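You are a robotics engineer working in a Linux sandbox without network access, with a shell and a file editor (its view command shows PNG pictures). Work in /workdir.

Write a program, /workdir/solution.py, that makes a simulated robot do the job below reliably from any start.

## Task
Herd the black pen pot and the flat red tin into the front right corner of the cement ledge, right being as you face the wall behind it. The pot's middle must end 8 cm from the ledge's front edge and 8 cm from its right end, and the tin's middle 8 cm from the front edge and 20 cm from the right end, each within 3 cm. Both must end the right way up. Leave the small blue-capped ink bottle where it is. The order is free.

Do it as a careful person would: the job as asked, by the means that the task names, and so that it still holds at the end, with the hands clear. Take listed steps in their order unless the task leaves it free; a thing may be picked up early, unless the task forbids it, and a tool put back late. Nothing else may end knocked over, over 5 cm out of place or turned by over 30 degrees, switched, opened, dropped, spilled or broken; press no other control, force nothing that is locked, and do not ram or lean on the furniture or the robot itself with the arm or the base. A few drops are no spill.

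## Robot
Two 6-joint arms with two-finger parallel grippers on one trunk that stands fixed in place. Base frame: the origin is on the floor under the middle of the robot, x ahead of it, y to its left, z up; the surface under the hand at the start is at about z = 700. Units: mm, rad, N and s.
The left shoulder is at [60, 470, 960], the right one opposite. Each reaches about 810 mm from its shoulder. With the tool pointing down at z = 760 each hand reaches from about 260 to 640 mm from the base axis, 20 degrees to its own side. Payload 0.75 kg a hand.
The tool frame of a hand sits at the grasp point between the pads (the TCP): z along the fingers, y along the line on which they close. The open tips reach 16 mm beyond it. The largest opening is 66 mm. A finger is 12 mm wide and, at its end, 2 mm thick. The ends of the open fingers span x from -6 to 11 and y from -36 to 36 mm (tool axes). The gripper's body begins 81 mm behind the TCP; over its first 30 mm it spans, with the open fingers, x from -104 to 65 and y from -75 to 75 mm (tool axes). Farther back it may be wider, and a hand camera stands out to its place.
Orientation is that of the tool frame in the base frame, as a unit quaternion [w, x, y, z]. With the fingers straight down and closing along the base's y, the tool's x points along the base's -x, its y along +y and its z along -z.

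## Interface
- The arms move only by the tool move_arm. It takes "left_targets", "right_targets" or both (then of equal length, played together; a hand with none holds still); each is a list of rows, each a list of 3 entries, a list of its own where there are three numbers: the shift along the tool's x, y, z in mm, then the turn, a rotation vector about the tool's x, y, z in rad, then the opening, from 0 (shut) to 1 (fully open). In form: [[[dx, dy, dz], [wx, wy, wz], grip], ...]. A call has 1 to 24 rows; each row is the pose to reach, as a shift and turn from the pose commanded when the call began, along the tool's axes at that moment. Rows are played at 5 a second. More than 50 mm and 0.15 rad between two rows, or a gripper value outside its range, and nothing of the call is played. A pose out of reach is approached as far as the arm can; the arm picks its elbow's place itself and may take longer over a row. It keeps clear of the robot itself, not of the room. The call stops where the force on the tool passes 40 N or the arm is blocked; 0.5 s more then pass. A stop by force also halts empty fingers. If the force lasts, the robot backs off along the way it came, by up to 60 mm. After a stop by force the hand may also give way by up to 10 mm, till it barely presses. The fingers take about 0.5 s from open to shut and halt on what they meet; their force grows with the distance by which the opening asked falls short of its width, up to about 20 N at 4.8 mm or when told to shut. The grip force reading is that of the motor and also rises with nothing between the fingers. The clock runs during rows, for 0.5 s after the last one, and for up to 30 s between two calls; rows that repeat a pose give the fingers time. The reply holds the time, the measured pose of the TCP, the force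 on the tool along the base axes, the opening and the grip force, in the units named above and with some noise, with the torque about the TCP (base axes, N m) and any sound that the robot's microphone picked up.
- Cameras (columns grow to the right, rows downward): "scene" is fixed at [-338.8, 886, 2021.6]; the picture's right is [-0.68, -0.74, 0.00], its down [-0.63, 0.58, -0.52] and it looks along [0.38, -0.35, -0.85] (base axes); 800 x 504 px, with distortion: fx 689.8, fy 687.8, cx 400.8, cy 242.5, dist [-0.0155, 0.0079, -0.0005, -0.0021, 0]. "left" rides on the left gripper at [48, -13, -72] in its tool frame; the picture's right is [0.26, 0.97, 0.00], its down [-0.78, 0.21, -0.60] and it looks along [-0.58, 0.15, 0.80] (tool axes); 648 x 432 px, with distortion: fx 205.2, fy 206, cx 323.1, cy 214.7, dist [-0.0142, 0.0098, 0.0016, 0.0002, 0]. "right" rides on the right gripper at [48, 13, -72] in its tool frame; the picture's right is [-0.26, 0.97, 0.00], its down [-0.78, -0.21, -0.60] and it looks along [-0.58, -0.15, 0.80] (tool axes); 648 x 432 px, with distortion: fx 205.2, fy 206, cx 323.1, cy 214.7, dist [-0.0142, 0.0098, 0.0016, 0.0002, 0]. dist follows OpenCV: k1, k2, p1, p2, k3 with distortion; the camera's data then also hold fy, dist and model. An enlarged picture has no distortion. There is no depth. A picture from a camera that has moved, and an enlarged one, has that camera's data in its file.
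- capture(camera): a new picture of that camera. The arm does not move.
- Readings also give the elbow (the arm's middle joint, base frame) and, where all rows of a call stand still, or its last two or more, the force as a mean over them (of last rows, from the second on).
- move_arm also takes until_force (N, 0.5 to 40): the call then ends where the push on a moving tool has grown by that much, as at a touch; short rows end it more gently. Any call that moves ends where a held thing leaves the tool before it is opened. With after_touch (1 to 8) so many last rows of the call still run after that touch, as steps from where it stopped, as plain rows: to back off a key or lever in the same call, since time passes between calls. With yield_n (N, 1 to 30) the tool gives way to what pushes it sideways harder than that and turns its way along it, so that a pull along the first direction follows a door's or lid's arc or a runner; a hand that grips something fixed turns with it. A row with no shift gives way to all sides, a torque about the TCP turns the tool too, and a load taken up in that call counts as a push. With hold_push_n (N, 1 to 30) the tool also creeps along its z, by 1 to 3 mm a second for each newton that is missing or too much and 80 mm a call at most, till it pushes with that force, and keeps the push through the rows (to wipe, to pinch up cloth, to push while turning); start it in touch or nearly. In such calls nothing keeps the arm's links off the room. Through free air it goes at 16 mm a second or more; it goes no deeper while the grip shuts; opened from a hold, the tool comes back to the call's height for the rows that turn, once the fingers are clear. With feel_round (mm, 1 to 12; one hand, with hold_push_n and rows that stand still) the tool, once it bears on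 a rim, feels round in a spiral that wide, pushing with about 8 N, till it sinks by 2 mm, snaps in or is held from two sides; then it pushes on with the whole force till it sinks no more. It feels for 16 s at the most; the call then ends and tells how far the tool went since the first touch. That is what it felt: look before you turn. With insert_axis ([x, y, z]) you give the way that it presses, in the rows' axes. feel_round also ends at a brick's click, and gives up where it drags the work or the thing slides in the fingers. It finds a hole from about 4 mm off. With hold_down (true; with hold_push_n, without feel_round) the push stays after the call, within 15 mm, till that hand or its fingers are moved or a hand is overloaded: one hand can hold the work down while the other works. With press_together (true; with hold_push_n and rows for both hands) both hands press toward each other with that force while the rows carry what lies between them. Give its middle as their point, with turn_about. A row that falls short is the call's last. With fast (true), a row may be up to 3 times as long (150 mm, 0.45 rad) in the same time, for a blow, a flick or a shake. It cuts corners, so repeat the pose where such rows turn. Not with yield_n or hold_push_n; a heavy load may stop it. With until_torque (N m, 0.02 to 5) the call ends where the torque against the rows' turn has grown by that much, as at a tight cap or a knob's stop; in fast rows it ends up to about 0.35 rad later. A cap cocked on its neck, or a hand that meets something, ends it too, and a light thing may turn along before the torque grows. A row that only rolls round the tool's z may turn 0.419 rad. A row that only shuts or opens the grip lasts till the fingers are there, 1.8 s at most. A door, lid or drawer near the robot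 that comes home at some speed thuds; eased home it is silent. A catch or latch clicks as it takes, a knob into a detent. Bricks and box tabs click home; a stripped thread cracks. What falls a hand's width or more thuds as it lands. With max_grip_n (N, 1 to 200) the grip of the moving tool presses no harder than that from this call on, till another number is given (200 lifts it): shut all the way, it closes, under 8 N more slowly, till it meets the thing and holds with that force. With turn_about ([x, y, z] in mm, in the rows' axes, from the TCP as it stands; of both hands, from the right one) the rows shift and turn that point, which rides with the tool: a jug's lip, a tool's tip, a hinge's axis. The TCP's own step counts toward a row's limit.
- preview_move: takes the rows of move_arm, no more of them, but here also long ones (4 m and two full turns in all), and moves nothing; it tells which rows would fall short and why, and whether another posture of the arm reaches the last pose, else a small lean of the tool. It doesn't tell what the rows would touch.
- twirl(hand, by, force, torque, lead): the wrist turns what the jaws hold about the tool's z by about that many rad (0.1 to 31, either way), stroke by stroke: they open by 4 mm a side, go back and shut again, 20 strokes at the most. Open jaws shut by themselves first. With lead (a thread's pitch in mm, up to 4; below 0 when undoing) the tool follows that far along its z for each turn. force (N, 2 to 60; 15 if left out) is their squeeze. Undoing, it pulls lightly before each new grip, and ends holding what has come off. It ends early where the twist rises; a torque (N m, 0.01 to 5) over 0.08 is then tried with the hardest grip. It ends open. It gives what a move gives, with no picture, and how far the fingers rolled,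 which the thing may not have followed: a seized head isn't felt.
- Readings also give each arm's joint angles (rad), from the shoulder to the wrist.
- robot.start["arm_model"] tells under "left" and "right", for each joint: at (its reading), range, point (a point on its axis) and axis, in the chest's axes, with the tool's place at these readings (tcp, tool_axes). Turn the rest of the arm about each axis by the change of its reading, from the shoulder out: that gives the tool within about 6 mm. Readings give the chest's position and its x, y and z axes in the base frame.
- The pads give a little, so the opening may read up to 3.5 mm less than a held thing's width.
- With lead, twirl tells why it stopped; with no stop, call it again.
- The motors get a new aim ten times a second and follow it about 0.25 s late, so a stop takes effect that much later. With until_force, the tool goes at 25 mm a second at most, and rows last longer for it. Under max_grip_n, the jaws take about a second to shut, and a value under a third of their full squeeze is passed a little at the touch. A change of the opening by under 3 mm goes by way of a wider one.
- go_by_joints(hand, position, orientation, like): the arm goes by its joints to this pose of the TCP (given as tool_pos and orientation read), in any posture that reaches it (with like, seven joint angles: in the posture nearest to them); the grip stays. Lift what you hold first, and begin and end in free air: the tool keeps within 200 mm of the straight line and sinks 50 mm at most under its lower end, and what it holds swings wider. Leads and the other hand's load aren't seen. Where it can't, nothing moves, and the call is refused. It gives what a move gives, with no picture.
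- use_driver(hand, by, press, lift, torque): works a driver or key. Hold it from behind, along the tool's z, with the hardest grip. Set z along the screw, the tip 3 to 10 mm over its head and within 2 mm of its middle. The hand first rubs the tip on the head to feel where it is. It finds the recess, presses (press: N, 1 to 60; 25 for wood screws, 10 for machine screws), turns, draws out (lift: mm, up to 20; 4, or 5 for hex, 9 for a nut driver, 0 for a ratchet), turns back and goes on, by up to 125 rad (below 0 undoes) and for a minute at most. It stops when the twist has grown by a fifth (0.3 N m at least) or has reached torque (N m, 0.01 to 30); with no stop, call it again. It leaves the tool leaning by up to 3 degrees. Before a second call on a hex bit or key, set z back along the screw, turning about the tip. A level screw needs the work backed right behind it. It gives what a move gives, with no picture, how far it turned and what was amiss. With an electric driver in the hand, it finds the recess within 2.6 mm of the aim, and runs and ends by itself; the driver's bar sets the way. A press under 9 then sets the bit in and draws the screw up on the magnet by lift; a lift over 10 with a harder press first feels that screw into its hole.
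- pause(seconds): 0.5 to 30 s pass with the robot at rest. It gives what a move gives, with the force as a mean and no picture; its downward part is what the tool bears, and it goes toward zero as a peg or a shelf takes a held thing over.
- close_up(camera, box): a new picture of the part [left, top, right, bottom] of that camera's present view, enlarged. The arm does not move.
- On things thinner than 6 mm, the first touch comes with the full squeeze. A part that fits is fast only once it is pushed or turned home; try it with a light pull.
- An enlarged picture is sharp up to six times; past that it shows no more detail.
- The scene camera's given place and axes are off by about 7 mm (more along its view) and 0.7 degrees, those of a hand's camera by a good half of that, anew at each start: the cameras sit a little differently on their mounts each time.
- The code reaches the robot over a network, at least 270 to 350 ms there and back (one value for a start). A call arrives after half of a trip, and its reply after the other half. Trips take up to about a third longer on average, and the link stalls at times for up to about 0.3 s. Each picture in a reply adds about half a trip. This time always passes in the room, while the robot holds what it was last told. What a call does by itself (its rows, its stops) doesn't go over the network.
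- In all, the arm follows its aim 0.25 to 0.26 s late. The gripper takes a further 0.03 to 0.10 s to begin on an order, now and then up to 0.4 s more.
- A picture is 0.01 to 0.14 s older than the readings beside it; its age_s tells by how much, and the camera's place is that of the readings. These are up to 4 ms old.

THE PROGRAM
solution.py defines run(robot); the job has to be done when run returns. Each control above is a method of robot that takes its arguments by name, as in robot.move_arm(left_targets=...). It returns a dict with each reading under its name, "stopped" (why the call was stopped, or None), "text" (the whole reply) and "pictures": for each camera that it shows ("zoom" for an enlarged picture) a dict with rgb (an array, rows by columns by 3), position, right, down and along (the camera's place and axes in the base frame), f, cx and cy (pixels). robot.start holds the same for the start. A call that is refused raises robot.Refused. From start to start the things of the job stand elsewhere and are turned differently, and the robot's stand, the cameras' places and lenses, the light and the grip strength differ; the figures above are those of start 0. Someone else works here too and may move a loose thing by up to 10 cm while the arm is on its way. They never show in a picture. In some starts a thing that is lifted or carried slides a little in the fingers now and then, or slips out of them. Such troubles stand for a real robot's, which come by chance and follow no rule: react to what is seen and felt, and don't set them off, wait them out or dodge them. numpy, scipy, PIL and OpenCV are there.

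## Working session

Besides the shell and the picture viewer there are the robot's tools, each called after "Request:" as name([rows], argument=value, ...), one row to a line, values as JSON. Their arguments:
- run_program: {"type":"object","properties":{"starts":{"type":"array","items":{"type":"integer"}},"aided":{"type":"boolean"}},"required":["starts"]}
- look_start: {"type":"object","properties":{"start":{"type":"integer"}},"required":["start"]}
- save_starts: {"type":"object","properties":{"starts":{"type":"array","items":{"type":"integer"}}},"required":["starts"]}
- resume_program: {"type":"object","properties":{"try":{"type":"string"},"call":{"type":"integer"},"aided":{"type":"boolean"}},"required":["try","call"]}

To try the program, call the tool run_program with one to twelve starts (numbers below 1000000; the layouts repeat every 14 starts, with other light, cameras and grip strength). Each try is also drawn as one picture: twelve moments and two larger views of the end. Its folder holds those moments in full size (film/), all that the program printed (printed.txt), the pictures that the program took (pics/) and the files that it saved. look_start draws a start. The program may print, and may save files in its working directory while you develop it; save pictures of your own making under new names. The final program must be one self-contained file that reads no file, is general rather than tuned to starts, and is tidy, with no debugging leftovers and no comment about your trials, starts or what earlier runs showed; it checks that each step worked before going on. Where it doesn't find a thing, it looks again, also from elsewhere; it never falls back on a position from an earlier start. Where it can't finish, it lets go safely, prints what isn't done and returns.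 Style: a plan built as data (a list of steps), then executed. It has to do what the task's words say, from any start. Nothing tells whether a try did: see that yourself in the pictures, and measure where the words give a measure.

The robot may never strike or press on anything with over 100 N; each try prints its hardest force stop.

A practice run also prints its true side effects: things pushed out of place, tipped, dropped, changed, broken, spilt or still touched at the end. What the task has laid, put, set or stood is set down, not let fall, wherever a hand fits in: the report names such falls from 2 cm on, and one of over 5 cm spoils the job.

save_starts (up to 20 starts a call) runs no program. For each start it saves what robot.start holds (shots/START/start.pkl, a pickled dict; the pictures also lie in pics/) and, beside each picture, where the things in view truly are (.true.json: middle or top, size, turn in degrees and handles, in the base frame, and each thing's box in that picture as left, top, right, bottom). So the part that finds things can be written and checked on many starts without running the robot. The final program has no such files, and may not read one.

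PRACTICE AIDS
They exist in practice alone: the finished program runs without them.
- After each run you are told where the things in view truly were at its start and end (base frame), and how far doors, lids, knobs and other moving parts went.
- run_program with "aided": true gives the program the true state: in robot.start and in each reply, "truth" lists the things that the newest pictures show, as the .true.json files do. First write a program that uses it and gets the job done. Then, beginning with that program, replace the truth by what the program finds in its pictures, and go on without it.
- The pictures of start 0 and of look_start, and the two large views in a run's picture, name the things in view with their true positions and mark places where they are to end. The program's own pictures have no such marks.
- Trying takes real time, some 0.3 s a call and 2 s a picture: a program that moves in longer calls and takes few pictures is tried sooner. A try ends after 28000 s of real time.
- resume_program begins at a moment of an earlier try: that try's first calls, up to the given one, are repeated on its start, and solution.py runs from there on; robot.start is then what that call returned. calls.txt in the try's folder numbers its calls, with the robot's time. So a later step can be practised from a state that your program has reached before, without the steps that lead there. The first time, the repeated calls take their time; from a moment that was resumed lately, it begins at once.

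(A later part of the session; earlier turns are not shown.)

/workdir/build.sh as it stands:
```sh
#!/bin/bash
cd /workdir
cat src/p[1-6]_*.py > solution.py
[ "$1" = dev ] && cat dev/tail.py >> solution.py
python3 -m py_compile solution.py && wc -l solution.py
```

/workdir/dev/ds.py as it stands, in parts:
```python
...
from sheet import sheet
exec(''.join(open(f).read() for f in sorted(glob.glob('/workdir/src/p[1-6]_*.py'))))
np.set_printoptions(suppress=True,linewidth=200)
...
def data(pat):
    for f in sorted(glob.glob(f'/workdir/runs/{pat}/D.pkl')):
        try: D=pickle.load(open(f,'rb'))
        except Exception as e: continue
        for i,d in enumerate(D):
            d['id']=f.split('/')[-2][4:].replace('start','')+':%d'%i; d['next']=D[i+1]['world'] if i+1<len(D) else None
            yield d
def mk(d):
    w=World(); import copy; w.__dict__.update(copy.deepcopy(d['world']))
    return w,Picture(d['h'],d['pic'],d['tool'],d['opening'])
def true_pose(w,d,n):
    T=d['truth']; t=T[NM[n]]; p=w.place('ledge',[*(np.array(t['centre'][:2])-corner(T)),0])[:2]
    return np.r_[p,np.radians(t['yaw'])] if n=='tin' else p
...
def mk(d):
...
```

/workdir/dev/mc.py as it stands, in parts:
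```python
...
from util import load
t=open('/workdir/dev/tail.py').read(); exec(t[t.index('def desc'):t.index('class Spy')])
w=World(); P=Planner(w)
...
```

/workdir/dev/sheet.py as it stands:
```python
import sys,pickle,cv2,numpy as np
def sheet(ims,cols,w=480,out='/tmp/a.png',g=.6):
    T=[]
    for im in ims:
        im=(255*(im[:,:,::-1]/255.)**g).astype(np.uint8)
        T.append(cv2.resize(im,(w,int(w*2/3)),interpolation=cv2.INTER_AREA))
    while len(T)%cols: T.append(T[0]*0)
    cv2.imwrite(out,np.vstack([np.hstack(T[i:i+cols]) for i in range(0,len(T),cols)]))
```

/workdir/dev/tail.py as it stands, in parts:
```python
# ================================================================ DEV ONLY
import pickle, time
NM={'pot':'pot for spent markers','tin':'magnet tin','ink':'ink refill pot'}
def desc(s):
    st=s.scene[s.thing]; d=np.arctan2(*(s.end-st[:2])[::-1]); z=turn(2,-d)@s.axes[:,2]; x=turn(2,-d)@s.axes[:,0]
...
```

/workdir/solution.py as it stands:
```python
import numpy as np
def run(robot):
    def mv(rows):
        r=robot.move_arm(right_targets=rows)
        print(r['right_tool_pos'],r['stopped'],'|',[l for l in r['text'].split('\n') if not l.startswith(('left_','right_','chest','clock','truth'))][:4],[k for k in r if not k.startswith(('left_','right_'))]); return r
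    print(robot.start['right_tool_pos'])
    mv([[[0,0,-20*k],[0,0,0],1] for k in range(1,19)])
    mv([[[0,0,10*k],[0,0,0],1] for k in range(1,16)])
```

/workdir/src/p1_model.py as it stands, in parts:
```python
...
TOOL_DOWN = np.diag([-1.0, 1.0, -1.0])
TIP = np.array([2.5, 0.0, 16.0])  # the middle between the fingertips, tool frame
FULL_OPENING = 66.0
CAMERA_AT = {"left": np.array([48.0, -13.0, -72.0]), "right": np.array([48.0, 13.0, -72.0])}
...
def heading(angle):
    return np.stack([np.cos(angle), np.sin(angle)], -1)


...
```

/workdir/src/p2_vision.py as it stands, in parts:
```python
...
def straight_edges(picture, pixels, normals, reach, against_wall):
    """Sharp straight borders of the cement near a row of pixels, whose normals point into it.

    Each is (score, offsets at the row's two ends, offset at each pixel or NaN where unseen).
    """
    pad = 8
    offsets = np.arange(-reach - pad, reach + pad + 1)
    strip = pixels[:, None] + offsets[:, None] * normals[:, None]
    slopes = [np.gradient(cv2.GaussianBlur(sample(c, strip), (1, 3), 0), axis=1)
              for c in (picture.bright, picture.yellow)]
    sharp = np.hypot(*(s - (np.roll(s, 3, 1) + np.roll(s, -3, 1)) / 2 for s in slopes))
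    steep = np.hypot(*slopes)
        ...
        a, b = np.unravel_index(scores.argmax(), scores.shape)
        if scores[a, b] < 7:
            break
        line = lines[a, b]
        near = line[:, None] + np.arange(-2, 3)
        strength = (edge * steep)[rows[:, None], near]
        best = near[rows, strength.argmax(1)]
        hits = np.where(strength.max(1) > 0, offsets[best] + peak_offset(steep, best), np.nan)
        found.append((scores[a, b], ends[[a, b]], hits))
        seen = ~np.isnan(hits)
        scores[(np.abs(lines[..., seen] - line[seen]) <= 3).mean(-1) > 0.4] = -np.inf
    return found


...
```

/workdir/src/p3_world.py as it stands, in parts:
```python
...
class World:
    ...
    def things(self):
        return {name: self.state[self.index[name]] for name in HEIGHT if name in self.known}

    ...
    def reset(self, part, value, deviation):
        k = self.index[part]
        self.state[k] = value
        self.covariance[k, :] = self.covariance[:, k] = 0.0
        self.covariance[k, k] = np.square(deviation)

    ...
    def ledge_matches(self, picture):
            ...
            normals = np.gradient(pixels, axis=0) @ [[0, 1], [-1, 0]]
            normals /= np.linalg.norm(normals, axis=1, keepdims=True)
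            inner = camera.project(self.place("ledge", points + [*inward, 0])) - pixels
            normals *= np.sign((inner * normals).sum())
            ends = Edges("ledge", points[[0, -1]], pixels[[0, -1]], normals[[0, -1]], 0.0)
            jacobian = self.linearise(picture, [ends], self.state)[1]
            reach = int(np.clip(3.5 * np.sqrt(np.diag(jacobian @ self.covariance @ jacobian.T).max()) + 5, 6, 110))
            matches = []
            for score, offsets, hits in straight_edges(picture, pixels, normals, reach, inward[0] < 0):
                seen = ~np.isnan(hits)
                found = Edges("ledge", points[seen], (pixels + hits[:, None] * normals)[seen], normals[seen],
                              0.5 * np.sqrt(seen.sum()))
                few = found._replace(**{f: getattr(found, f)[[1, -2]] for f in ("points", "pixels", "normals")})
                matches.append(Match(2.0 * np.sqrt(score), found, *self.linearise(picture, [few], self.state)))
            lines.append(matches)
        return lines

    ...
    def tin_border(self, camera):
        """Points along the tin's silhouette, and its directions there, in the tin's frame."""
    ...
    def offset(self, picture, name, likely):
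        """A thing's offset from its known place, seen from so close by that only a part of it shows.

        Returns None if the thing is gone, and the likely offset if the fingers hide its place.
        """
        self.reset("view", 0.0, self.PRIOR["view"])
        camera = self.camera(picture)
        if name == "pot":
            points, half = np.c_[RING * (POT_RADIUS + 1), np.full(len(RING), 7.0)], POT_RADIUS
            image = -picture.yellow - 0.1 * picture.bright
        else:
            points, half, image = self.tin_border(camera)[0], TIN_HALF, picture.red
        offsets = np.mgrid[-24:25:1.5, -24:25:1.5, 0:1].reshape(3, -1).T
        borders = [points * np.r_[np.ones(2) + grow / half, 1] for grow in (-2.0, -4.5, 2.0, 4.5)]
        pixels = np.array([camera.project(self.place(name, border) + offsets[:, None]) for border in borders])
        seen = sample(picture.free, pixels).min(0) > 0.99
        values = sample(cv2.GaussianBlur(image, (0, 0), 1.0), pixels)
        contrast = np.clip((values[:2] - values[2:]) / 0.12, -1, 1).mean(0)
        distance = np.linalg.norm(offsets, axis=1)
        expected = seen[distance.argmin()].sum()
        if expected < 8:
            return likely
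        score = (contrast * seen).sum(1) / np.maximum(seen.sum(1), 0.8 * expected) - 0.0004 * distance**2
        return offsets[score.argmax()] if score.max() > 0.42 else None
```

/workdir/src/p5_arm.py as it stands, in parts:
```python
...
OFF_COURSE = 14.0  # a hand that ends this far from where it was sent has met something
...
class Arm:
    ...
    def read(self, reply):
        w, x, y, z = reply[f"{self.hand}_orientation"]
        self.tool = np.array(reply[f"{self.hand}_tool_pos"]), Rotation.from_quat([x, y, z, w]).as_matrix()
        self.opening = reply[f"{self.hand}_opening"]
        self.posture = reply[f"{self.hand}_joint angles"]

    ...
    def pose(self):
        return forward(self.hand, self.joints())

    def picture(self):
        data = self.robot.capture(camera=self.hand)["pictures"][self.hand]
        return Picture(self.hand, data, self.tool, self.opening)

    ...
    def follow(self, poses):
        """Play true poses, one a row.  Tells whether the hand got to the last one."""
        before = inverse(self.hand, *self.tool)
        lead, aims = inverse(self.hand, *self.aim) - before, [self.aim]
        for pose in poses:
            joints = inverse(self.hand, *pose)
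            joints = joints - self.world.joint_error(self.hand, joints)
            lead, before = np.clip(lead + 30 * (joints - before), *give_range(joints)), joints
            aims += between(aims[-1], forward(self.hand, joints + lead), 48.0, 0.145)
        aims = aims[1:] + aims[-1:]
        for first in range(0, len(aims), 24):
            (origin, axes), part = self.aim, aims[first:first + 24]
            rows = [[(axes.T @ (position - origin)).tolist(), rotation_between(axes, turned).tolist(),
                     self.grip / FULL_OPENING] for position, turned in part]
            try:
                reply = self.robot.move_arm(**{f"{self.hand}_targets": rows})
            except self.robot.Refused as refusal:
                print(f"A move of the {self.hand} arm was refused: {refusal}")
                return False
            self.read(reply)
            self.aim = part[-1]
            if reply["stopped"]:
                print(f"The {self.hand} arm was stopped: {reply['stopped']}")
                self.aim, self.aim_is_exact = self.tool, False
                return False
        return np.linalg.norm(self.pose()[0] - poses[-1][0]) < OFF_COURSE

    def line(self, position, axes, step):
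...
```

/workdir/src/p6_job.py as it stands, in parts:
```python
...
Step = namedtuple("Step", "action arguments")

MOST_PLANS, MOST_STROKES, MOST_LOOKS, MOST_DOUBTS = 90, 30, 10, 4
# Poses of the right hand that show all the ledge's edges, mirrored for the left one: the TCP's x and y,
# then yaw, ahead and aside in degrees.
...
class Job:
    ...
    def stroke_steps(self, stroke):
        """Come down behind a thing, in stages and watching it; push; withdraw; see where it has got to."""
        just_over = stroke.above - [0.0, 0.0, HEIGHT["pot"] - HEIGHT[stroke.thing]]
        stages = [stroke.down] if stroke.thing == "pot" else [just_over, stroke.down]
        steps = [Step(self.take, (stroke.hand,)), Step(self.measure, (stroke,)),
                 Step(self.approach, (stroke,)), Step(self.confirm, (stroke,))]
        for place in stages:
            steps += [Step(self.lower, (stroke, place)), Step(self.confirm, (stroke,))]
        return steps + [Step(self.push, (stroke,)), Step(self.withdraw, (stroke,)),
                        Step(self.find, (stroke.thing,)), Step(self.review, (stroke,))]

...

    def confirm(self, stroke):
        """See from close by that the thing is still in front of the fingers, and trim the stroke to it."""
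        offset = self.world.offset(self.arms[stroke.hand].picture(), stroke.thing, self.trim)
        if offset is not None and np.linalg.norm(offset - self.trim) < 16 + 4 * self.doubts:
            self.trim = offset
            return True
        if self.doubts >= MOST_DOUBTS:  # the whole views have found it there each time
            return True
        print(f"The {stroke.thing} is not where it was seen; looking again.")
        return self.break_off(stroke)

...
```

```bash
cd /workdir && python3 - <<'E'
def rep(f,*pairs):
    s=open(f).read()
    for a,b in pairs:
        assert a in s,a
        s=s.replace(a,b)
    open(f,'w').write(s)
rep('src/p5_arm.py',
('''            if reply["stopped"]:
                print(f"The {self.hand} arm was stopped: {reply['stopped']}")
                self.aim, self.aim_is_exact = self.tool, False
                return False
        return np.linalg.norm(self.pose()[0] - poses[-1][0]) < OFF_COURSE
''','''            if reply["stopped"] or "out of reach" in reply["text"]:
                print(f"The {self.hand} arm was stopped: {reply['stopped'] or 'out of reach'}")
                self.aim, self.aim_is_exact = self.tool, False
                return False
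        miss = np.linalg.norm(self.pose()[0] - poses[-1][0])
        if miss > 0.6 * OFF_COURSE:
            self.aim_is_exact = False
        return miss < OFF_COURSE
'''))
rep('src/p6_job.py',
('MOST_DOUBTS = 90, 30, 10, 4','MOST_DOUBTS = 90, 30, 10, 2'),
('''Step(self.approach, (stroke,)), Step(self.confirm, (stroke,))]''','''Step(self.approach, (stroke,)), Step(self.confirm, (stroke, FIRST_TRIM))]'''),
('''Step(self.lower, (stroke, place)), Step(self.confirm, (stroke,))]''','''Step(self.lower, (stroke, place)), Step(self.confirm, (stroke, LATER_TRIM))]'''),
('def confirm(self, stroke):','def confirm(self, stroke, most_trim):'),
('< 16 + 4 * self.doubts:','< most_trim:'),
('# Poses of the right hand','FIRST_TRIM, LATER_TRIM = 19.0, 12.0  # the most that one close view may shift a stroke by\n# Poses of the right hand'))
E
cat > dev/t3.py <<'E'
exec(open('/workdir/dev/ds.py').read())
rng=np.random.default_rng(0); R={}; prev='look'
for d in data(sys.argv[1]):
    stage='hover' if prev=='look' else 'later'; prev=d['tag']
    if d['tag']=='look': continue
    n=d['thing']; w,p=mk(d); e=w.things[n].copy(); t=true_pose(w,d,n)
    if np.linalg.norm((t-e)[:2])>15: continue
    for k in range(3):
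        r=rng.uniform(45,100); w.state[w.index[n][:2]]=e[:2]+heading(rng.uniform(0,6.28))*r; o=w.offset(p,n,np.array([0,0,0.01]))
        R.setdefault((n,stage),[]).append(99 if o is None else -1 if o[2] else np.linalg.norm(o))
for k,v in R.items(): v=np.array(v); print(k,len(v),'blind',(v<0).sum(),{L:int(((v>=0)&(v<L)).sum()) for L in (12,16,19,24)})
E
python3 dev/t3.py '01[5-8]_*'
```

```text
('pot', 'hover') 285 blind 43 {12: 0, 16: 0, 19: 0, 24: 0}
('pot', 'later') 285 blind 53 {12: 0, 16: 1, 19: 1, 24: 1}
('tin', 'hover') 216 blind 23 {12: 16, 16: 22, 19: 23, 24: 26}
('tin', 'later') 423 blind 92 {12: 19, 16: 31, 19: 40, 24: 46}
```

```bash
cd /workdir && cat > dev/t3.py <<'E'
import glob
src=open('/workdir/dev/ds.py').read().replace("exec(''.join(open(f).read() for f in sorted(glob.glob('/workdir/src/p[1-6]_*.py'))))","exec(re.sub(r'return offsets\\[score.argmax\\(\\)\\] if.*','return np.r_[offsets[score.argmax()][:2],score.max()]',''.join(open(f).read() for f in sorted(glob.glob('/workdir/src/p[1-6]_*.py')))))")
exec(src)
rng=np.random.default_rng(0); R={}; G={}; prev='look'
for d in data(sys.argv[1]):
    stage='hover' if prev=='look' else 'later'; prev=d['tag']
    if d['tag']=='look': continue
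    n=d['thing']; w,p=mk(d); e=w.things[n].copy(); t=true_pose(w,d,n)
    if np.linalg.norm((t-e)[:2])>15: continue
    o=w.offset(p,n,None)
    G.setdefault((n,stage),[]).append((9 if o is None else o[2],d['id']))
    for k in range(2):
        r=rng.uniform(55,100); w.state[w.index[n][:2]]=e[:2]+heading(rng.uniform(0,6.28))*r; o=w.offset(p,n,None)
        if o is not None: R.setdefault((n,stage),[]).append(o[2]*(np.hypot(*o[:2])<19))
for k,v in R.items():
    v=np.array(v); g=sorted(G[k]); print(k,len(v),{L:int((v>L).sum()) for L in (.42,.5,.55,.6,.7)},'true',len(g),'blind',sum(x[0]==9 for x in g),[(round(float(a),2),b) for a,b in g[:10]])
E
python3 dev/t3.py '01[3-8]_*'
```

```text
('pot', 'hover') 217 {0.42: 0, 0.5: 0, 0.55: 0, 0.6: 0, 0.7: 0} true 125 blind 8 [(0.64, '73:51'), (0.64, '73:60'), (0.65, '73:54'), (0.74, '14:8'), (0.78, '73:22'), (0.79, '14:11'), (0.79, '14:9'), (0.8, '68:21'), (0.8, '14:12'), (0.8, '56:19')]
('pot', 'later') 200 {0.42: 1, 0.5: 1, 0.55: 1, 0.6: 1, 0.7: 0} true 125 blind 0 [(0.35, '73:32'), (0.36, '73:20'), (0.39, '73:41'), (0.4, '73:35'), (0.4, '73:58'), (0.41, '73:38'), (0.42, '73:44'), (0.44, '73:61'), (0.45, '73:55'), (0.45, '73:52')]
('tin', 'hover') 185 {0.42: 20, 0.5: 17, 0.55: 11, 0.6: 7, 0.7: 4} true 104 blind 3 [(0.84, '56:6'), (0.84, '61:27'), (0.87, '15:7'), (0.87, '14:14'), (0.89, '28:17'), (0.9, '72:20'), (0.9, '30:13'), (0.91, '73:84'), (0.91, '43:9'), (0.91, '31:24')]
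('tin', 'later') 261 {0.42: 30, 0.5: 18, 0.55: 13, 0.6: 11, 0.7: 6} true 173 blind 1 [(0.63, '61:33'), (0.66, '16:14'), (0.66, '56:8'), (0.7, '72:27'), (0.71, '56:7'), (0.72, '14:25'), (0.73, '30:15'), (0.75, '16:11'), (0.76, '30:20'), (0.77, '14:21')]
```

```bash
cd /workdir && python3 - <<'E'
def rep(f,*pairs):
    s=open(f).read()
    for a,b in pairs:
        assert a in s,a
        s=s.replace(a,b)
    open(f,'w').write(s)
rep('src/p3_world.py',
('''            image = -picture.yellow - 0.1 * picture.bright
''','''            image, least = -picture.yellow - 0.1 * picture.bright, 0.42
'''),
('''            points, half, image = self.tin_border(camera)[0], TIN_HALF, picture.red
''','''            points, half = self.tin_border(camera)[0], TIN_HALF
            image, least = picture.red, 0.6
'''),
('score.max() > 0.42','score.max() > least'))
E
cat > dev/t4.py <<'E'
exec(open('/workdir/dev/ds.py').read())
for d in data(sys.argv[1]):
    if d['tag']=='look': continue
    w,p=mk(d)
    if isinstance(w.offset(p,d['thing'],'b'),str): print(d['id'],d['thing'],d['opening'])
E
python3 dev/t4.py '01[3-8]_*'
```

```text
16:10 tin 45.9
17:19 tin 46.2
65:32 tin 0.2
65:33 tin 0.2
73:19 pot 0.0
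73:31 pot 0.1
73:34 pot 0.0
73:37 pot 0.0
73:40 pot 0.2
73:43 pot 0.0
73:57 pot 0.1
75:20 pot 0.0
```

```bash
cd /workdir && ./build.sh && awk 'length>120{print FNR": "length}' solution.py; python3 - <<'E'
import ast,re,collections
s=open('/workdir/solution.py').read(); t=ast.parse(s)
words=collections.Counter(re.findall(r'\w+',s))
names=set()
for n in ast.walk(t):
    if isinstance(n,(ast.FunctionDef,ast.ClassDef)): names.add(n.name)
    if isinstance(n,ast.Name) and isinstance(n.ctx,ast.Store): names.add(n.id)
    if isinstance(n,ast.Attribute) and isinstance(n.ctx,ast.Store): names.add(n.attr)
    if isinstance(n,ast.arg): names.add(n.arg)
    if isinstance(n,ast.alias): names.add(n.asname or n.name)
print([n for n in names if words[n]<2])
for f in ast.walk(t):
    if isinstance(f,ast.FunctionDef):
        st={n.id for n in ast.walk(f) if isinstance(n,ast.Name) and isinstance(n.ctx,ast.Store)}|{a.arg for a in f.args.args}
        ld={n.id for n in ast.walk(f) if isinstance(n,ast.Name) and isinstance(n.ctx,ast.Load)}
        if st-ld-{'_'}: print(f.name,st-ld-{'_'})
E
grep -n -i -E "truth|open\(|debug|dbg|trial|pickle" solution.py; sed -n '/def spot/,/^# -----.*planning/p' solution.py
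```

```text
1364 solution.py
['run', 'TIP']
ledge_matches {'offsets'}
    def spot(self, picture):
        """Rough poses of the things that a picture shows, and the masks in which their outlines are free."""
        camera, free = self.camera(picture), {"pot": picture.free, "tin": picture.free.copy()}
        poses = {"pot": find_pot(picture, camera, self.area(), self.level),
                 "ink": find_ink(picture, camera, self.area(), self.level)}
        pot = self.things.get("pot") if poses["pot"] is None else poses["pot"]
        if pot is not None:
            paint_hull(free["tin"], camera.project(outline("pot", pot, self.level)), 0.0)
        poses["tin"] = find_tin(picture, camera, self.area(), self.level, free["tin"])
        return {name: pose for name, pose in poses.items() if pose is not None}, free

    def observe(self, picture, least_edges=0):
        """Take in a picture, unless it shows too few of the ledge's edges.

        Returns the names of the things found and the count of the ledge's edges.
        """
        self.reset("view", 0.0, self.PRIOR["view"])
        inner = np.mgrid[60:LEDGE_DEPTH - 60:15, 90:LEDGE_FREE - 200:15, 0:1].reshape(3, -1).T
        if not picture.balance(self.camera(picture).project(self.place("ledge", inner))):
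            return set(), 0
        for part in self.known | {picture.hand}:
            k = self.index[part]
            self.covariance[k, k] += np.square(DRIFT * np.array(self.PRIOR[part]))
        before = self.state, self.covariance
        lines = self.ledge_matches(picture)
        self.fit(picture, self.choose(lines), before)
        poses, free = self.spot(picture)
        camera, marks = self.camera(picture), {}
        for name, pose in poses.items():
            pixels = np.tile(camera.project([*pose[:2], self.level + CAP_HEIGHT]), (2, 1))
            noise = 1.5 if name == "ink" else 4.0
            marks[name] = Edges(name, np.tile([0, 0, CAP_HEIGHT], (2, 1)), pixels, np.eye(2), noise)

        # Things that have not moved are landmarks and help to tell the true edges; the others are measured afresh.
        self.state, self.covariance = before
        chosen = self.choose(lines + [[Match(LANDMARK_WORTH, mark, *self.linearise(picture, [mark], self.state))]
                                      for name, mark in marks.items() if name in self.known & self.steady])
        self.fit(picture, chosen, before)
        edges = self.choose(self.ledge_matches(picture))
        if len(edges) < least_edges:
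            self.state, self.covariance = before
            return set(), len(edges)
        state, self.state, self.covariance = self.state, *before
        for name in marks.keys() - {e.part for e in chosen}:
            self.reset(name, poses[name], 3 * np.array(self.PRIOR[name]))
            state[self.index[name]] = poses[name]
        prior, self.state = (self.state, self.covariance), state
        self.fit(picture, edges + list(marks.values()), prior)
        for reach in (5, 3) if poses.keys() & GOALS.keys() else ():
            borders = [e for name in GOALS if name in poses for e in self.thing_edges(picture, name, free[name], reach)]
            self.fit(picture, edges + list(marks.values()) + borders, prior)
        self.steady.update(poses)
        self.known.update(poses)
        return set(poses), len(edges)

    def offset(self, picture, name, likely):
        """A thing's offset from its known place, seen from so close by that only a part of it shows.

        Returns None if the thing is gone, and the likely offset if the fingers hide its place.
        """
        self.reset("view", 0.0, self.PRIOR["view"])
        camera = self.camera(picture)
        if name == "pot":
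            points, half = np.c_[RING * (POT_RADIUS + 1), np.full(len(RING), 7.0)], POT_RADIUS
            image, least = -picture.yellow - 0.1 * picture.bright, 0.42
        else:
            points, half = self.tin_border(camera)[0], TIN_HALF
            image, least = picture.red, 0.6
        offsets = np.mgrid[-24:25:1.5, -24:25:1.5, 0:1].reshape(3, -1).T
        borders = [points * np.r_[np.ones(2) + grow / half, 1] for grow in (-2.0, -4.5, 2.0, 4.5)]
        pixels = np.array([camera.project(self.place(name, border) + offsets[:, None]) for border in borders])
        seen = sample(picture.free, pixels).min(0) > 0.99
        values = sample(cv2.GaussianBlur(image, (0, 0), 1.0), pixels)
        contrast = np.clip((values[:2] - values[2:]) / 0.12, -1, 1).mean(0)
        distance = np.linalg.norm(offsets, axis=1)
        expected = seen[distance.argmin()].sum()
        if expected < 8:
            return likely
        score = (contrast * seen).sum(1) / np.maximum(seen.sum(1), 0.8 * expected) - 0.0004 * distance**2
        return offsets[score.argmax()] if score.max() > least else None


# ---------------------------------------------------------------- planning the strokes
```

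```bash
cd /workdir && python3 - <<'E'
def rep(f,*pairs):
    s=open(f).read()
    for a,b in pairs:
        assert a in s,a
        s=s.replace(a,b)
    open(f,'w').write(s)
rep('src/p1_model.py',('TIP = np.array([2.5, 0.0, 16.0])  # the middle between the fingertips, tool frame\n',''))
rep('dev/tail.py',('import pickle, time\n','import pickle, time\nTIP=np.array([2.5,0,16.])\n'))
rep('src/p2_vision.py',("Each is (score, offsets at the row's two ends, offset at each pixel or NaN where unseen).","Each is a score, with the border's offset at each pixel or NaN where it is not seen."),
('found.append((scores[a, b], ends[[a, b]], hits))','found.append((scores[a, b], hits))'))
rep('src/p3_world.py',('for score, offsets, hits in','for score, hits in'),
('''        state, self.state, self.covariance = self.state, *before
        for name in marks.keys() - {e.part for e in chosen}:
            self.reset(name, poses[name], 3 * np.array(self.PRIOR[name]))
            state[self.index[name]] = poses[name]
        prior, self.state = (self.state, self.covariance), state
''','''        prior = before[0].copy(), before[1].copy()
        for name in marks.keys() - {e.part for e in chosen}:
            k = self.index[name]
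            self.state[k] = prior[0][k] = poses[name]
            prior[1][k, :] = prior[1][:, k] = 0.0
            prior[1][k, k] = np.square(3 * np.array(self.PRIOR[name]))
'''))
E
sed -i "s/^t=open('\/workdir\/dev\/tail.py')/TIP=np.array([2.5,0,16.]); &/" dev/mc.py
python3 dev/replay.py '01[5-7]_*' && ./build.sh && tail -5 solution.py
```

```text
pot 165 rms 2.46 [2.1 3.6 4.9] [('14:4l', 7), ('29:0r', 5), ('60:1r', 5), ('30:0r', 5), ('57:0r', 5)]
tin 186 rms 2.70 [2.2 4.  6.4] [('60:1r', 8), ('32:1r', 6), ('56:4l', 6), ('60:12r', 6), ('26:2r', 6)]
ink 145 rms 2.31 [1.4 3.7 6.2] [('56:1r', 8), ('28:7l', 6), ('60:1r', 6), ('28:9l', 6), ('28:12l', 5)]
off_pot 86 rms 3.30 [2.1 5.1 8.1] [('58:12r', 8), ('61:21r', 8), ('59:2r', 8), ('30:3r', 7), ('59:3r', 6)]
off_tin 129 rms 4.15 [ 3.4  6.2 10.9] [('56:8l', 13), ('28:17l', 11), ('28:19l', 10), ('28:18l', 10), ('56:6l', 8)]
edges [  0   5  12 247]
1364 solution.py
            if not step.action(*step.arguments):
                break
    for arm in job.arms.values():
        arm.rise()
    job.report()
```

Request:
run_program(starts=[100,101,102,103,104,105,106])

```text
start 100: the program ran to its end; ended at 170 s after 79 calls; force stops 0; side effects: none; picture: runs/021_start100/film.png
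truly, at the start (base frame, mm): pot for spent markers middle [516.0, -58.0, 749.0], turned -45.0 degrees; cement ledge top [444.0, 370.0, 700.0], turned -90.0 degrees; magnet tin middle [421.0, 102.0, 717.0], turned 55.0 degrees; magnet tin lid middle [422.0, 103.0, 740.0], turned to -0.0 degrees (shut 0.0, open 105.0); refill pot cap middle [530.0, 189.0, 752.0], turned -90.0 degrees; ink refill pot middle [530.0, 189.0, 728.0], turned -90.0 degrees
truly, at the end (base frame, mm): pot for spent markers middle [322.0, -118.0, 749.0], turned -44.0 degrees; cement ledge top [444.0, 370.0, 700.0], turned -90.0 degrees; magnet tin middle [312.0, 2.0, 717.0], turned 47.0 degrees; magnet tin lid middle [313.0, 3.0, 740.0], turned to -0.0 degrees (shut 0.0, open 105.0); water cooler bottle middle [490.0, 750.0, 942.0], turned -90.0 degrees; refill pot cap middle [530.0, 189.0, 752.0], turned -90.0 degrees; ink refill pot middle [530.0, 189.0, 728.0], turned -90.0 degrees
truly, parts that move: magnet tin lid turns from 0 (shut) to 105 (open) degrees: -0 at the start, -0 to -0 on the way, -0 at the end
Done: the pot is 92 mm from the front edge and 80 mm from the right end.
Done: the tin is 81 mm from the front edge and 201 mm from the right end.

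start 101: the program ran to its end; ended at 333 s after 131 calls; force stops 0; side effects: none; picture: runs/021_start101/film.png
truly, at the start (base frame, mm): pot for spent markers middle [594.0, -80.0, 749.0], turned -65.0 degrees; cement ledge top [444.0, 419.0, 700.0], turned -90.0 degrees; magnet tin middle [424.0, 87.0, 717.0], turned -57.0 degrees; magnet tin lid middle [425.0, 86.0, 740.0], turned to -0.0 degrees (shut 0.0, open 105.0); refill pot cap middle [530.0, 171.0, 752.0], turned -90.0 degrees; ink refill pot middle [530.0, 171.0, 728.0], turned -90.0 degrees
truly, at the end (base frame, mm): pot for spent markers middle [320.0, -72.0, 749.0], turned -62.0 degrees; cement ledge top [444.0, 419.0, 700.0], turned -90.0 degrees; magnet tin middle [312.0, 52.0, 717.0], turned -50.0 degrees; magnet tin lid middle [313.0, 51.0, 740.0], turned to -0.0 degrees (shut 0.0, open 105.0); refill pot cap middle [530.0, 171.0, 752.0], turned -90.0 degrees; ink refill pot middle [530.0, 171.0, 728.0], turned -90.0 degrees; water cooler bottle middle [490.0, 800.0, 942.0], turned -90.0 degrees
truly, parts that move: magnet tin lid turns from 0 (shut) to 105 (open) degrees: -0 at the start, -0 to -0 on the way, -0 at the end
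The pot is not where it was seen; looking again.
The pot is not where it was seen; looking again.
Done: the pot is 91 mm from the front edge and 77 mm from the right end.
Done: the tin is 81 mm from the front edge and 202 mm from the right end.

start 102: the program ran to its end; ended at 99 s after 52 calls; force stops 0; side effects: none; picture: runs/021_start102/film.png
truly, at the start (base frame, mm): pot for spent markers middle [449.0, -60.0, 749.0], turned 87.0 degrees; cement ledge top [494.0, 419.0, 700.0], turned -90.0 degrees; magnet tin middle [427.0, 224.0, 717.0], turned 79.0 degrees; refill pot cap middle [525.0, 270.0, 752.0], turned -90.0 degrees; magnet tin lid middle [427.0, 225.0, 740.0], turned to -0.0 degrees (shut 0.0, open 105.0); ink refill pot middle [525.0, 270.0, 728.0], turned -90.0 degrees
truly, at the end (base frame, mm): pot for spent markers middle [364.0, -71.0, 749.0], turned 91.0 degrees; cement ledge top [494.0, 419.0, 700.0], turned -90.0 degrees; magnet tin middle [366.0, 54.0, 717.0], turned 57.0 degrees; magnet tin lid middle [367.0, 55.0, 740.0], turned to -0.0 degrees (shut 0.0, open 105.0); refill pot cap middle [525.0, 270.0, 752.0], turned -90.0 degrees; ink refill pot middle [525.0, 270.0, 728.0], turned -90.0 degrees
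truly, parts that move: magnet tin lid turns from 0 (shut) to 105 (open) degrees: -0 at the start, -0 to -0 on the way, -0 at the end
Done: the pot is 85 mm from the front edge and 77 mm from the right end.
Done: the tin is 86 mm from the front edge and 204 mm from the right end.

start 103: the program ran to its end; ended at 157 s after 74 calls; force stops 0; side effects: none; picture: runs/021_start103/film.png
truly, at the start (base frame, mm): pot for spent markers middle [577.0, 146.0, 749.0], turned 2.0 degrees; cement ledge top [444.0, 419.0, 700.0], turned -90.0 degrees; magnet tin middle [425.0, 198.0, 717.0], turned 49.0 degrees; refill pot cap middle [584.0, 270.0, 752.0], turned -90.0 degrees; magnet tin lid middle [426.0, 199.0, 740.0], turned to -0.0 degrees (shut 0.0, open 105.0); ink refill pot middle [584.0, 270.0, 728.0], turned -90.0 degrees
truly, at the end (base frame, mm): pot for spent markers middle [319.0, -70.0, 749.0], turned 0.0 degrees; cement ledge top [444.0, 419.0, 700.0], turned -90.0 degrees; magnet tin middle [309.0, 51.0, 717.0], turned 67.0 degrees; magnet tin lid middle [309.0, 53.0, 740.0], turned to -0.0 degrees (shut 0.0, open 105.0); refill pot cap middle [584.0, 270.0, 752.0], turned -90.0 degrees; ink refill pot middle [584.0, 270.0, 728.0], turned -90.0 degrees; water cooler bottle middle [490.0, 800.0, 942.0], turned -90.0 degrees
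truly, parts that move: magnet tin lid turns from 0 (shut) to 105 (open) degrees: -0 at the start, -0 to -0 on the way, -0 at the end
Done: the pot is 88 mm from the front edge and 79 mm from the right end.
Done: the tin is 77 mm from the front edge and 201 mm from the right end.

start 104: the program ran to its end; ended at 177 s after 89 calls; force stops 0; side effects: none; picture: runs/021_start104/film.png
truly, at the start (base frame, mm): pot for spent markers middle [545.0, 183.0, 749.0], turned 172.0 degrees; cement ledge top [494.0, 369.0, 700.0], turned -90.0 degrees; magnet tin middle [371.0, 209.0, 717.0], turned -101.0 degrees; refill pot cap middle [580.0, 293.0, 752.0], turned -90.0 degrees; magnet tin lid middle [371.0, 208.0, 740.0], turned to -0.0 degrees (shut 0.0, open 105.0); ink refill pot middle [580.0, 293.0, 728.0], turned -90.0 degrees; water cooler bottle middle [540.0, 750.0, 942.0], turned -90.0 degrees
truly, at the end (base frame, mm): pot for spent markers middle [362.0, -118.0, 749.0], turned 167.0 degrees; cement ledge top [494.0, 369.0, 700.0], turned -90.0 degrees; magnet tin middle [358.0, 3.0, 717.0], turned -96.0 degrees; magnet tin lid middle [357.0, 2.0, 740.0], turned to -0.0 degrees (shut 0.0, open 105.0); refill pot cap middle [580.0, 293.0, 752.0], turned -90.0 degrees; ink refill pot middle [580.0, 293.0, 728.0], turned -90.0 degrees; water cooler bottle middle [540.0, 750.0, 942.0], turned -90.0 degrees
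truly, parts that move: magnet tin lid turns from 0 (shut) to 105 (open) degrees: -0 at the start, -0 to -0 on the way, -0 at the end
The pot is not where it was seen; looking again.
Done: the pot is 80 mm from the front edge and 81 mm from the right end.
Done: the tin is 74 mm from the front edge and 206 mm from the right end.

start 105: the program ran to its end; ended at 225 s after 103 calls; force stops 0; side effects: none; picture: runs/021_start105/film.png
truly, at the start (base frame, mm): pot for spent markers middle [516.0, 248.0, 749.0], turned 139.0 degrees; cement ledge top [444.0, 420.0, 700.0], turned -90.0 degrees; magnet tin middle [396.0, 369.0, 717.0], turned 163.0 degrees; magnet tin lid middle [395.0, 369.0, 740.0], turned to -0.0 degrees (shut 0.0, open 105.0); refill pot cap middle [530.0, 433.0, 752.0], turned -90.0 degrees; ink refill pot middle [530.0, 433.0, 728.0], turned -90.0 degrees
truly, at the end (base frame, mm): pot for spent markers middle [309.0, -69.0, 749.0], turned 131.0 degrees; cement ledge top [444.0, 420.0, 700.0], turned -90.0 degrees; magnet tin middle [310.0, 48.0, 717.0], turned 132.0 degrees; magnet tin lid middle [310.0, 49.0, 740.0], turned to -0.0 degrees (shut 0.0, open 105.0); refill pot cap middle [530.0, 433.0, 752.0], turned -90.0 degrees; ink refill pot middle [530.0, 433.0, 728.0], turned -90.0 degrees; water cooler bottle middle [490.0, 800.0, 942.0], turned -90.0 degrees
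truly, parts that move: magnet tin lid turns from 0 (shut) to 105 (open) degrees: -0 at the start, -0 to -0 on the way, -0 at the end
The tin is not where it was seen; looking again.
Done: the pot is 80 mm from the front edge and 79 mm from the right end.
Done: the tin is 79 mm from the front edge and 198 mm from the right end.

start 106: the program ran to its end; ended at 147 s after 73 calls; force stops 0; side effects: none; picture: runs/021_start106/film.png
truly, at the start (base frame, mm): pot for spent markers middle [477.0, -89.0, 749.0], turned 62.0 degrees; cement ledge top [444.0, 369.0, 700.0], turned -90.0 degrees; magnet tin middle [485.0, 196.0, 717.0], turned -158.0 degrees; magnet tin lid middle [484.0, 195.0, 740.0], turned to -0.0 degrees (shut 0.0, open 105.0); refill pot cap middle [608.0, 220.0, 752.0], turned -90.0 degrees; ink refill pot middle [608.0, 220.0, 728.0], turned -90.0 degrees
truly, at the end (base frame, mm): pot for spent markers middle [318.0, -115.0, 749.0], turned 66.0 degrees; cement ledge top [444.0, 369.0, 700.0], turned -90.0 degrees; magnet tin middle [316.0, 2.0, 717.0], turned -139.0 degrees; magnet tin lid middle [315.0, 1.0, 740.0], turned to -0.0 degrees (shut 0.0, open 105.0); water cooler bottle middle [490.0, 750.0, 942.0], turned -90.0 degrees; refill pot cap middle [608.0, 220.0, 752.0], turned -90.0 degrees; ink refill pot middle [608.0, 220.0, 728.0], turned -90.0 degrees
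truly, parts that move: magnet tin lid turns from 0 (shut) to 105 (open) degrees: -0 at the start, -0 to -0 on the way, -0 at the end
Done: the pot is 87 mm from the front edge and 83 mm from the right end.
Done: the tin is 85 mm from the front edge and 201 mm from the right end.
```

```bash
cd /workdir; cmp solution.py runs/021_start105/solution.py && echo same; ls runs/021_start105/pics | grep png | tr '\n' ' '; echo; awk '{printf "%s:%s ", $1, substr($4,1,3)}' runs/021_start105/calls.txt; echo;  ls runs/021_start101/pics | grep png | tr '\n' ' '
```

```text
same
000_left.png 000_right.png 000_scene.png 006_right.png 009_right.png 012_right.png 016_left.png 018_left.png 021_left.png 023_left.png 026_left.png 033_left.png 035_left.png 038_left.png 045_left.png 047_left.png 050_left.png 057_left.png 061_left.png 065_left.png 068_left.png 073_left.png 077_left.png 080_left.png 082_left.png 089_left.png 091_left.png 094_left.png 096_left.png 102_left.png 105_left.png 107_left.png 109_left.png 115_left.png 118_left.png 120_left.png 122_left.png 128_left.png 131_right.png 
1:go_ 2:mov 3:go_ 4:mov 5:cap 6:mov 7:cap 8:mov 9:cap 10:mov 11:mov 12:cap 13:mov 14:cap 15:mov 16:cap 17:mov 18:cap 19:mov 20:cap 21:mov 22:mov 23:mov 24:mov 25:cap 26:mov 27:cap 28:mov 29:cap 30:mov 31:mov 32:mov 33:mov 34:cap 35:mov 36:cap 37:mov 38:cap 39:mov 40:mov 41:mov 42:mov 43:cap 44:mov 45:mov 46:cap 47:mov 48:mov 49:cap 50:mov 51:cap 52:mov 53:mov 54:mov 55:cap 56:mov 57:mov 58:cap 59:mov 60:cap 61:mov 62:cap 63:mov 64:mov 65:mov 66:mov 67:cap 68:mov 69:cap 70:mov 71:cap 72:mov 73:cap 74:mov 75:mov 76:mov 77:mov 78:cap 79:mov 80:cap 81:mov 82:cap 83:mov 84:cap 85:mov 86:mov 87:mov 88:mov 89:cap 90:mov 91:cap 92:mov 93:cap 94:mov 95:cap 96:mov 97:mov 98:mov 99:mov 100:cap 101:mov 102:mov 103:cap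 
000_left.png 000_right.png 000_scene.png 006_right.png 009_right.png 012_right.png 018_right.png 021_right.png 024_right.png 028_left.png 031_left.png 035_right.png 038_right.png 040_right.png 044_right.png 047_right.png 049_right.png 056_right.png 061_left.png 065_left.png 068_left.png 074_left.png 079_right.png 081_right.png 084_right.png 090_right.png 095_left.png 097_left.png 099_left.png 105_left.png 107_left.png 110_left.png 115_left.png 120_right.png 123_right.png 125_right.png 130_right.png 134_left.png 136_left.png 138_left.png 141_left.png 146_left.png 148_left.png 151_left.png 153_left.png 158_left.png 162_right.png 
```

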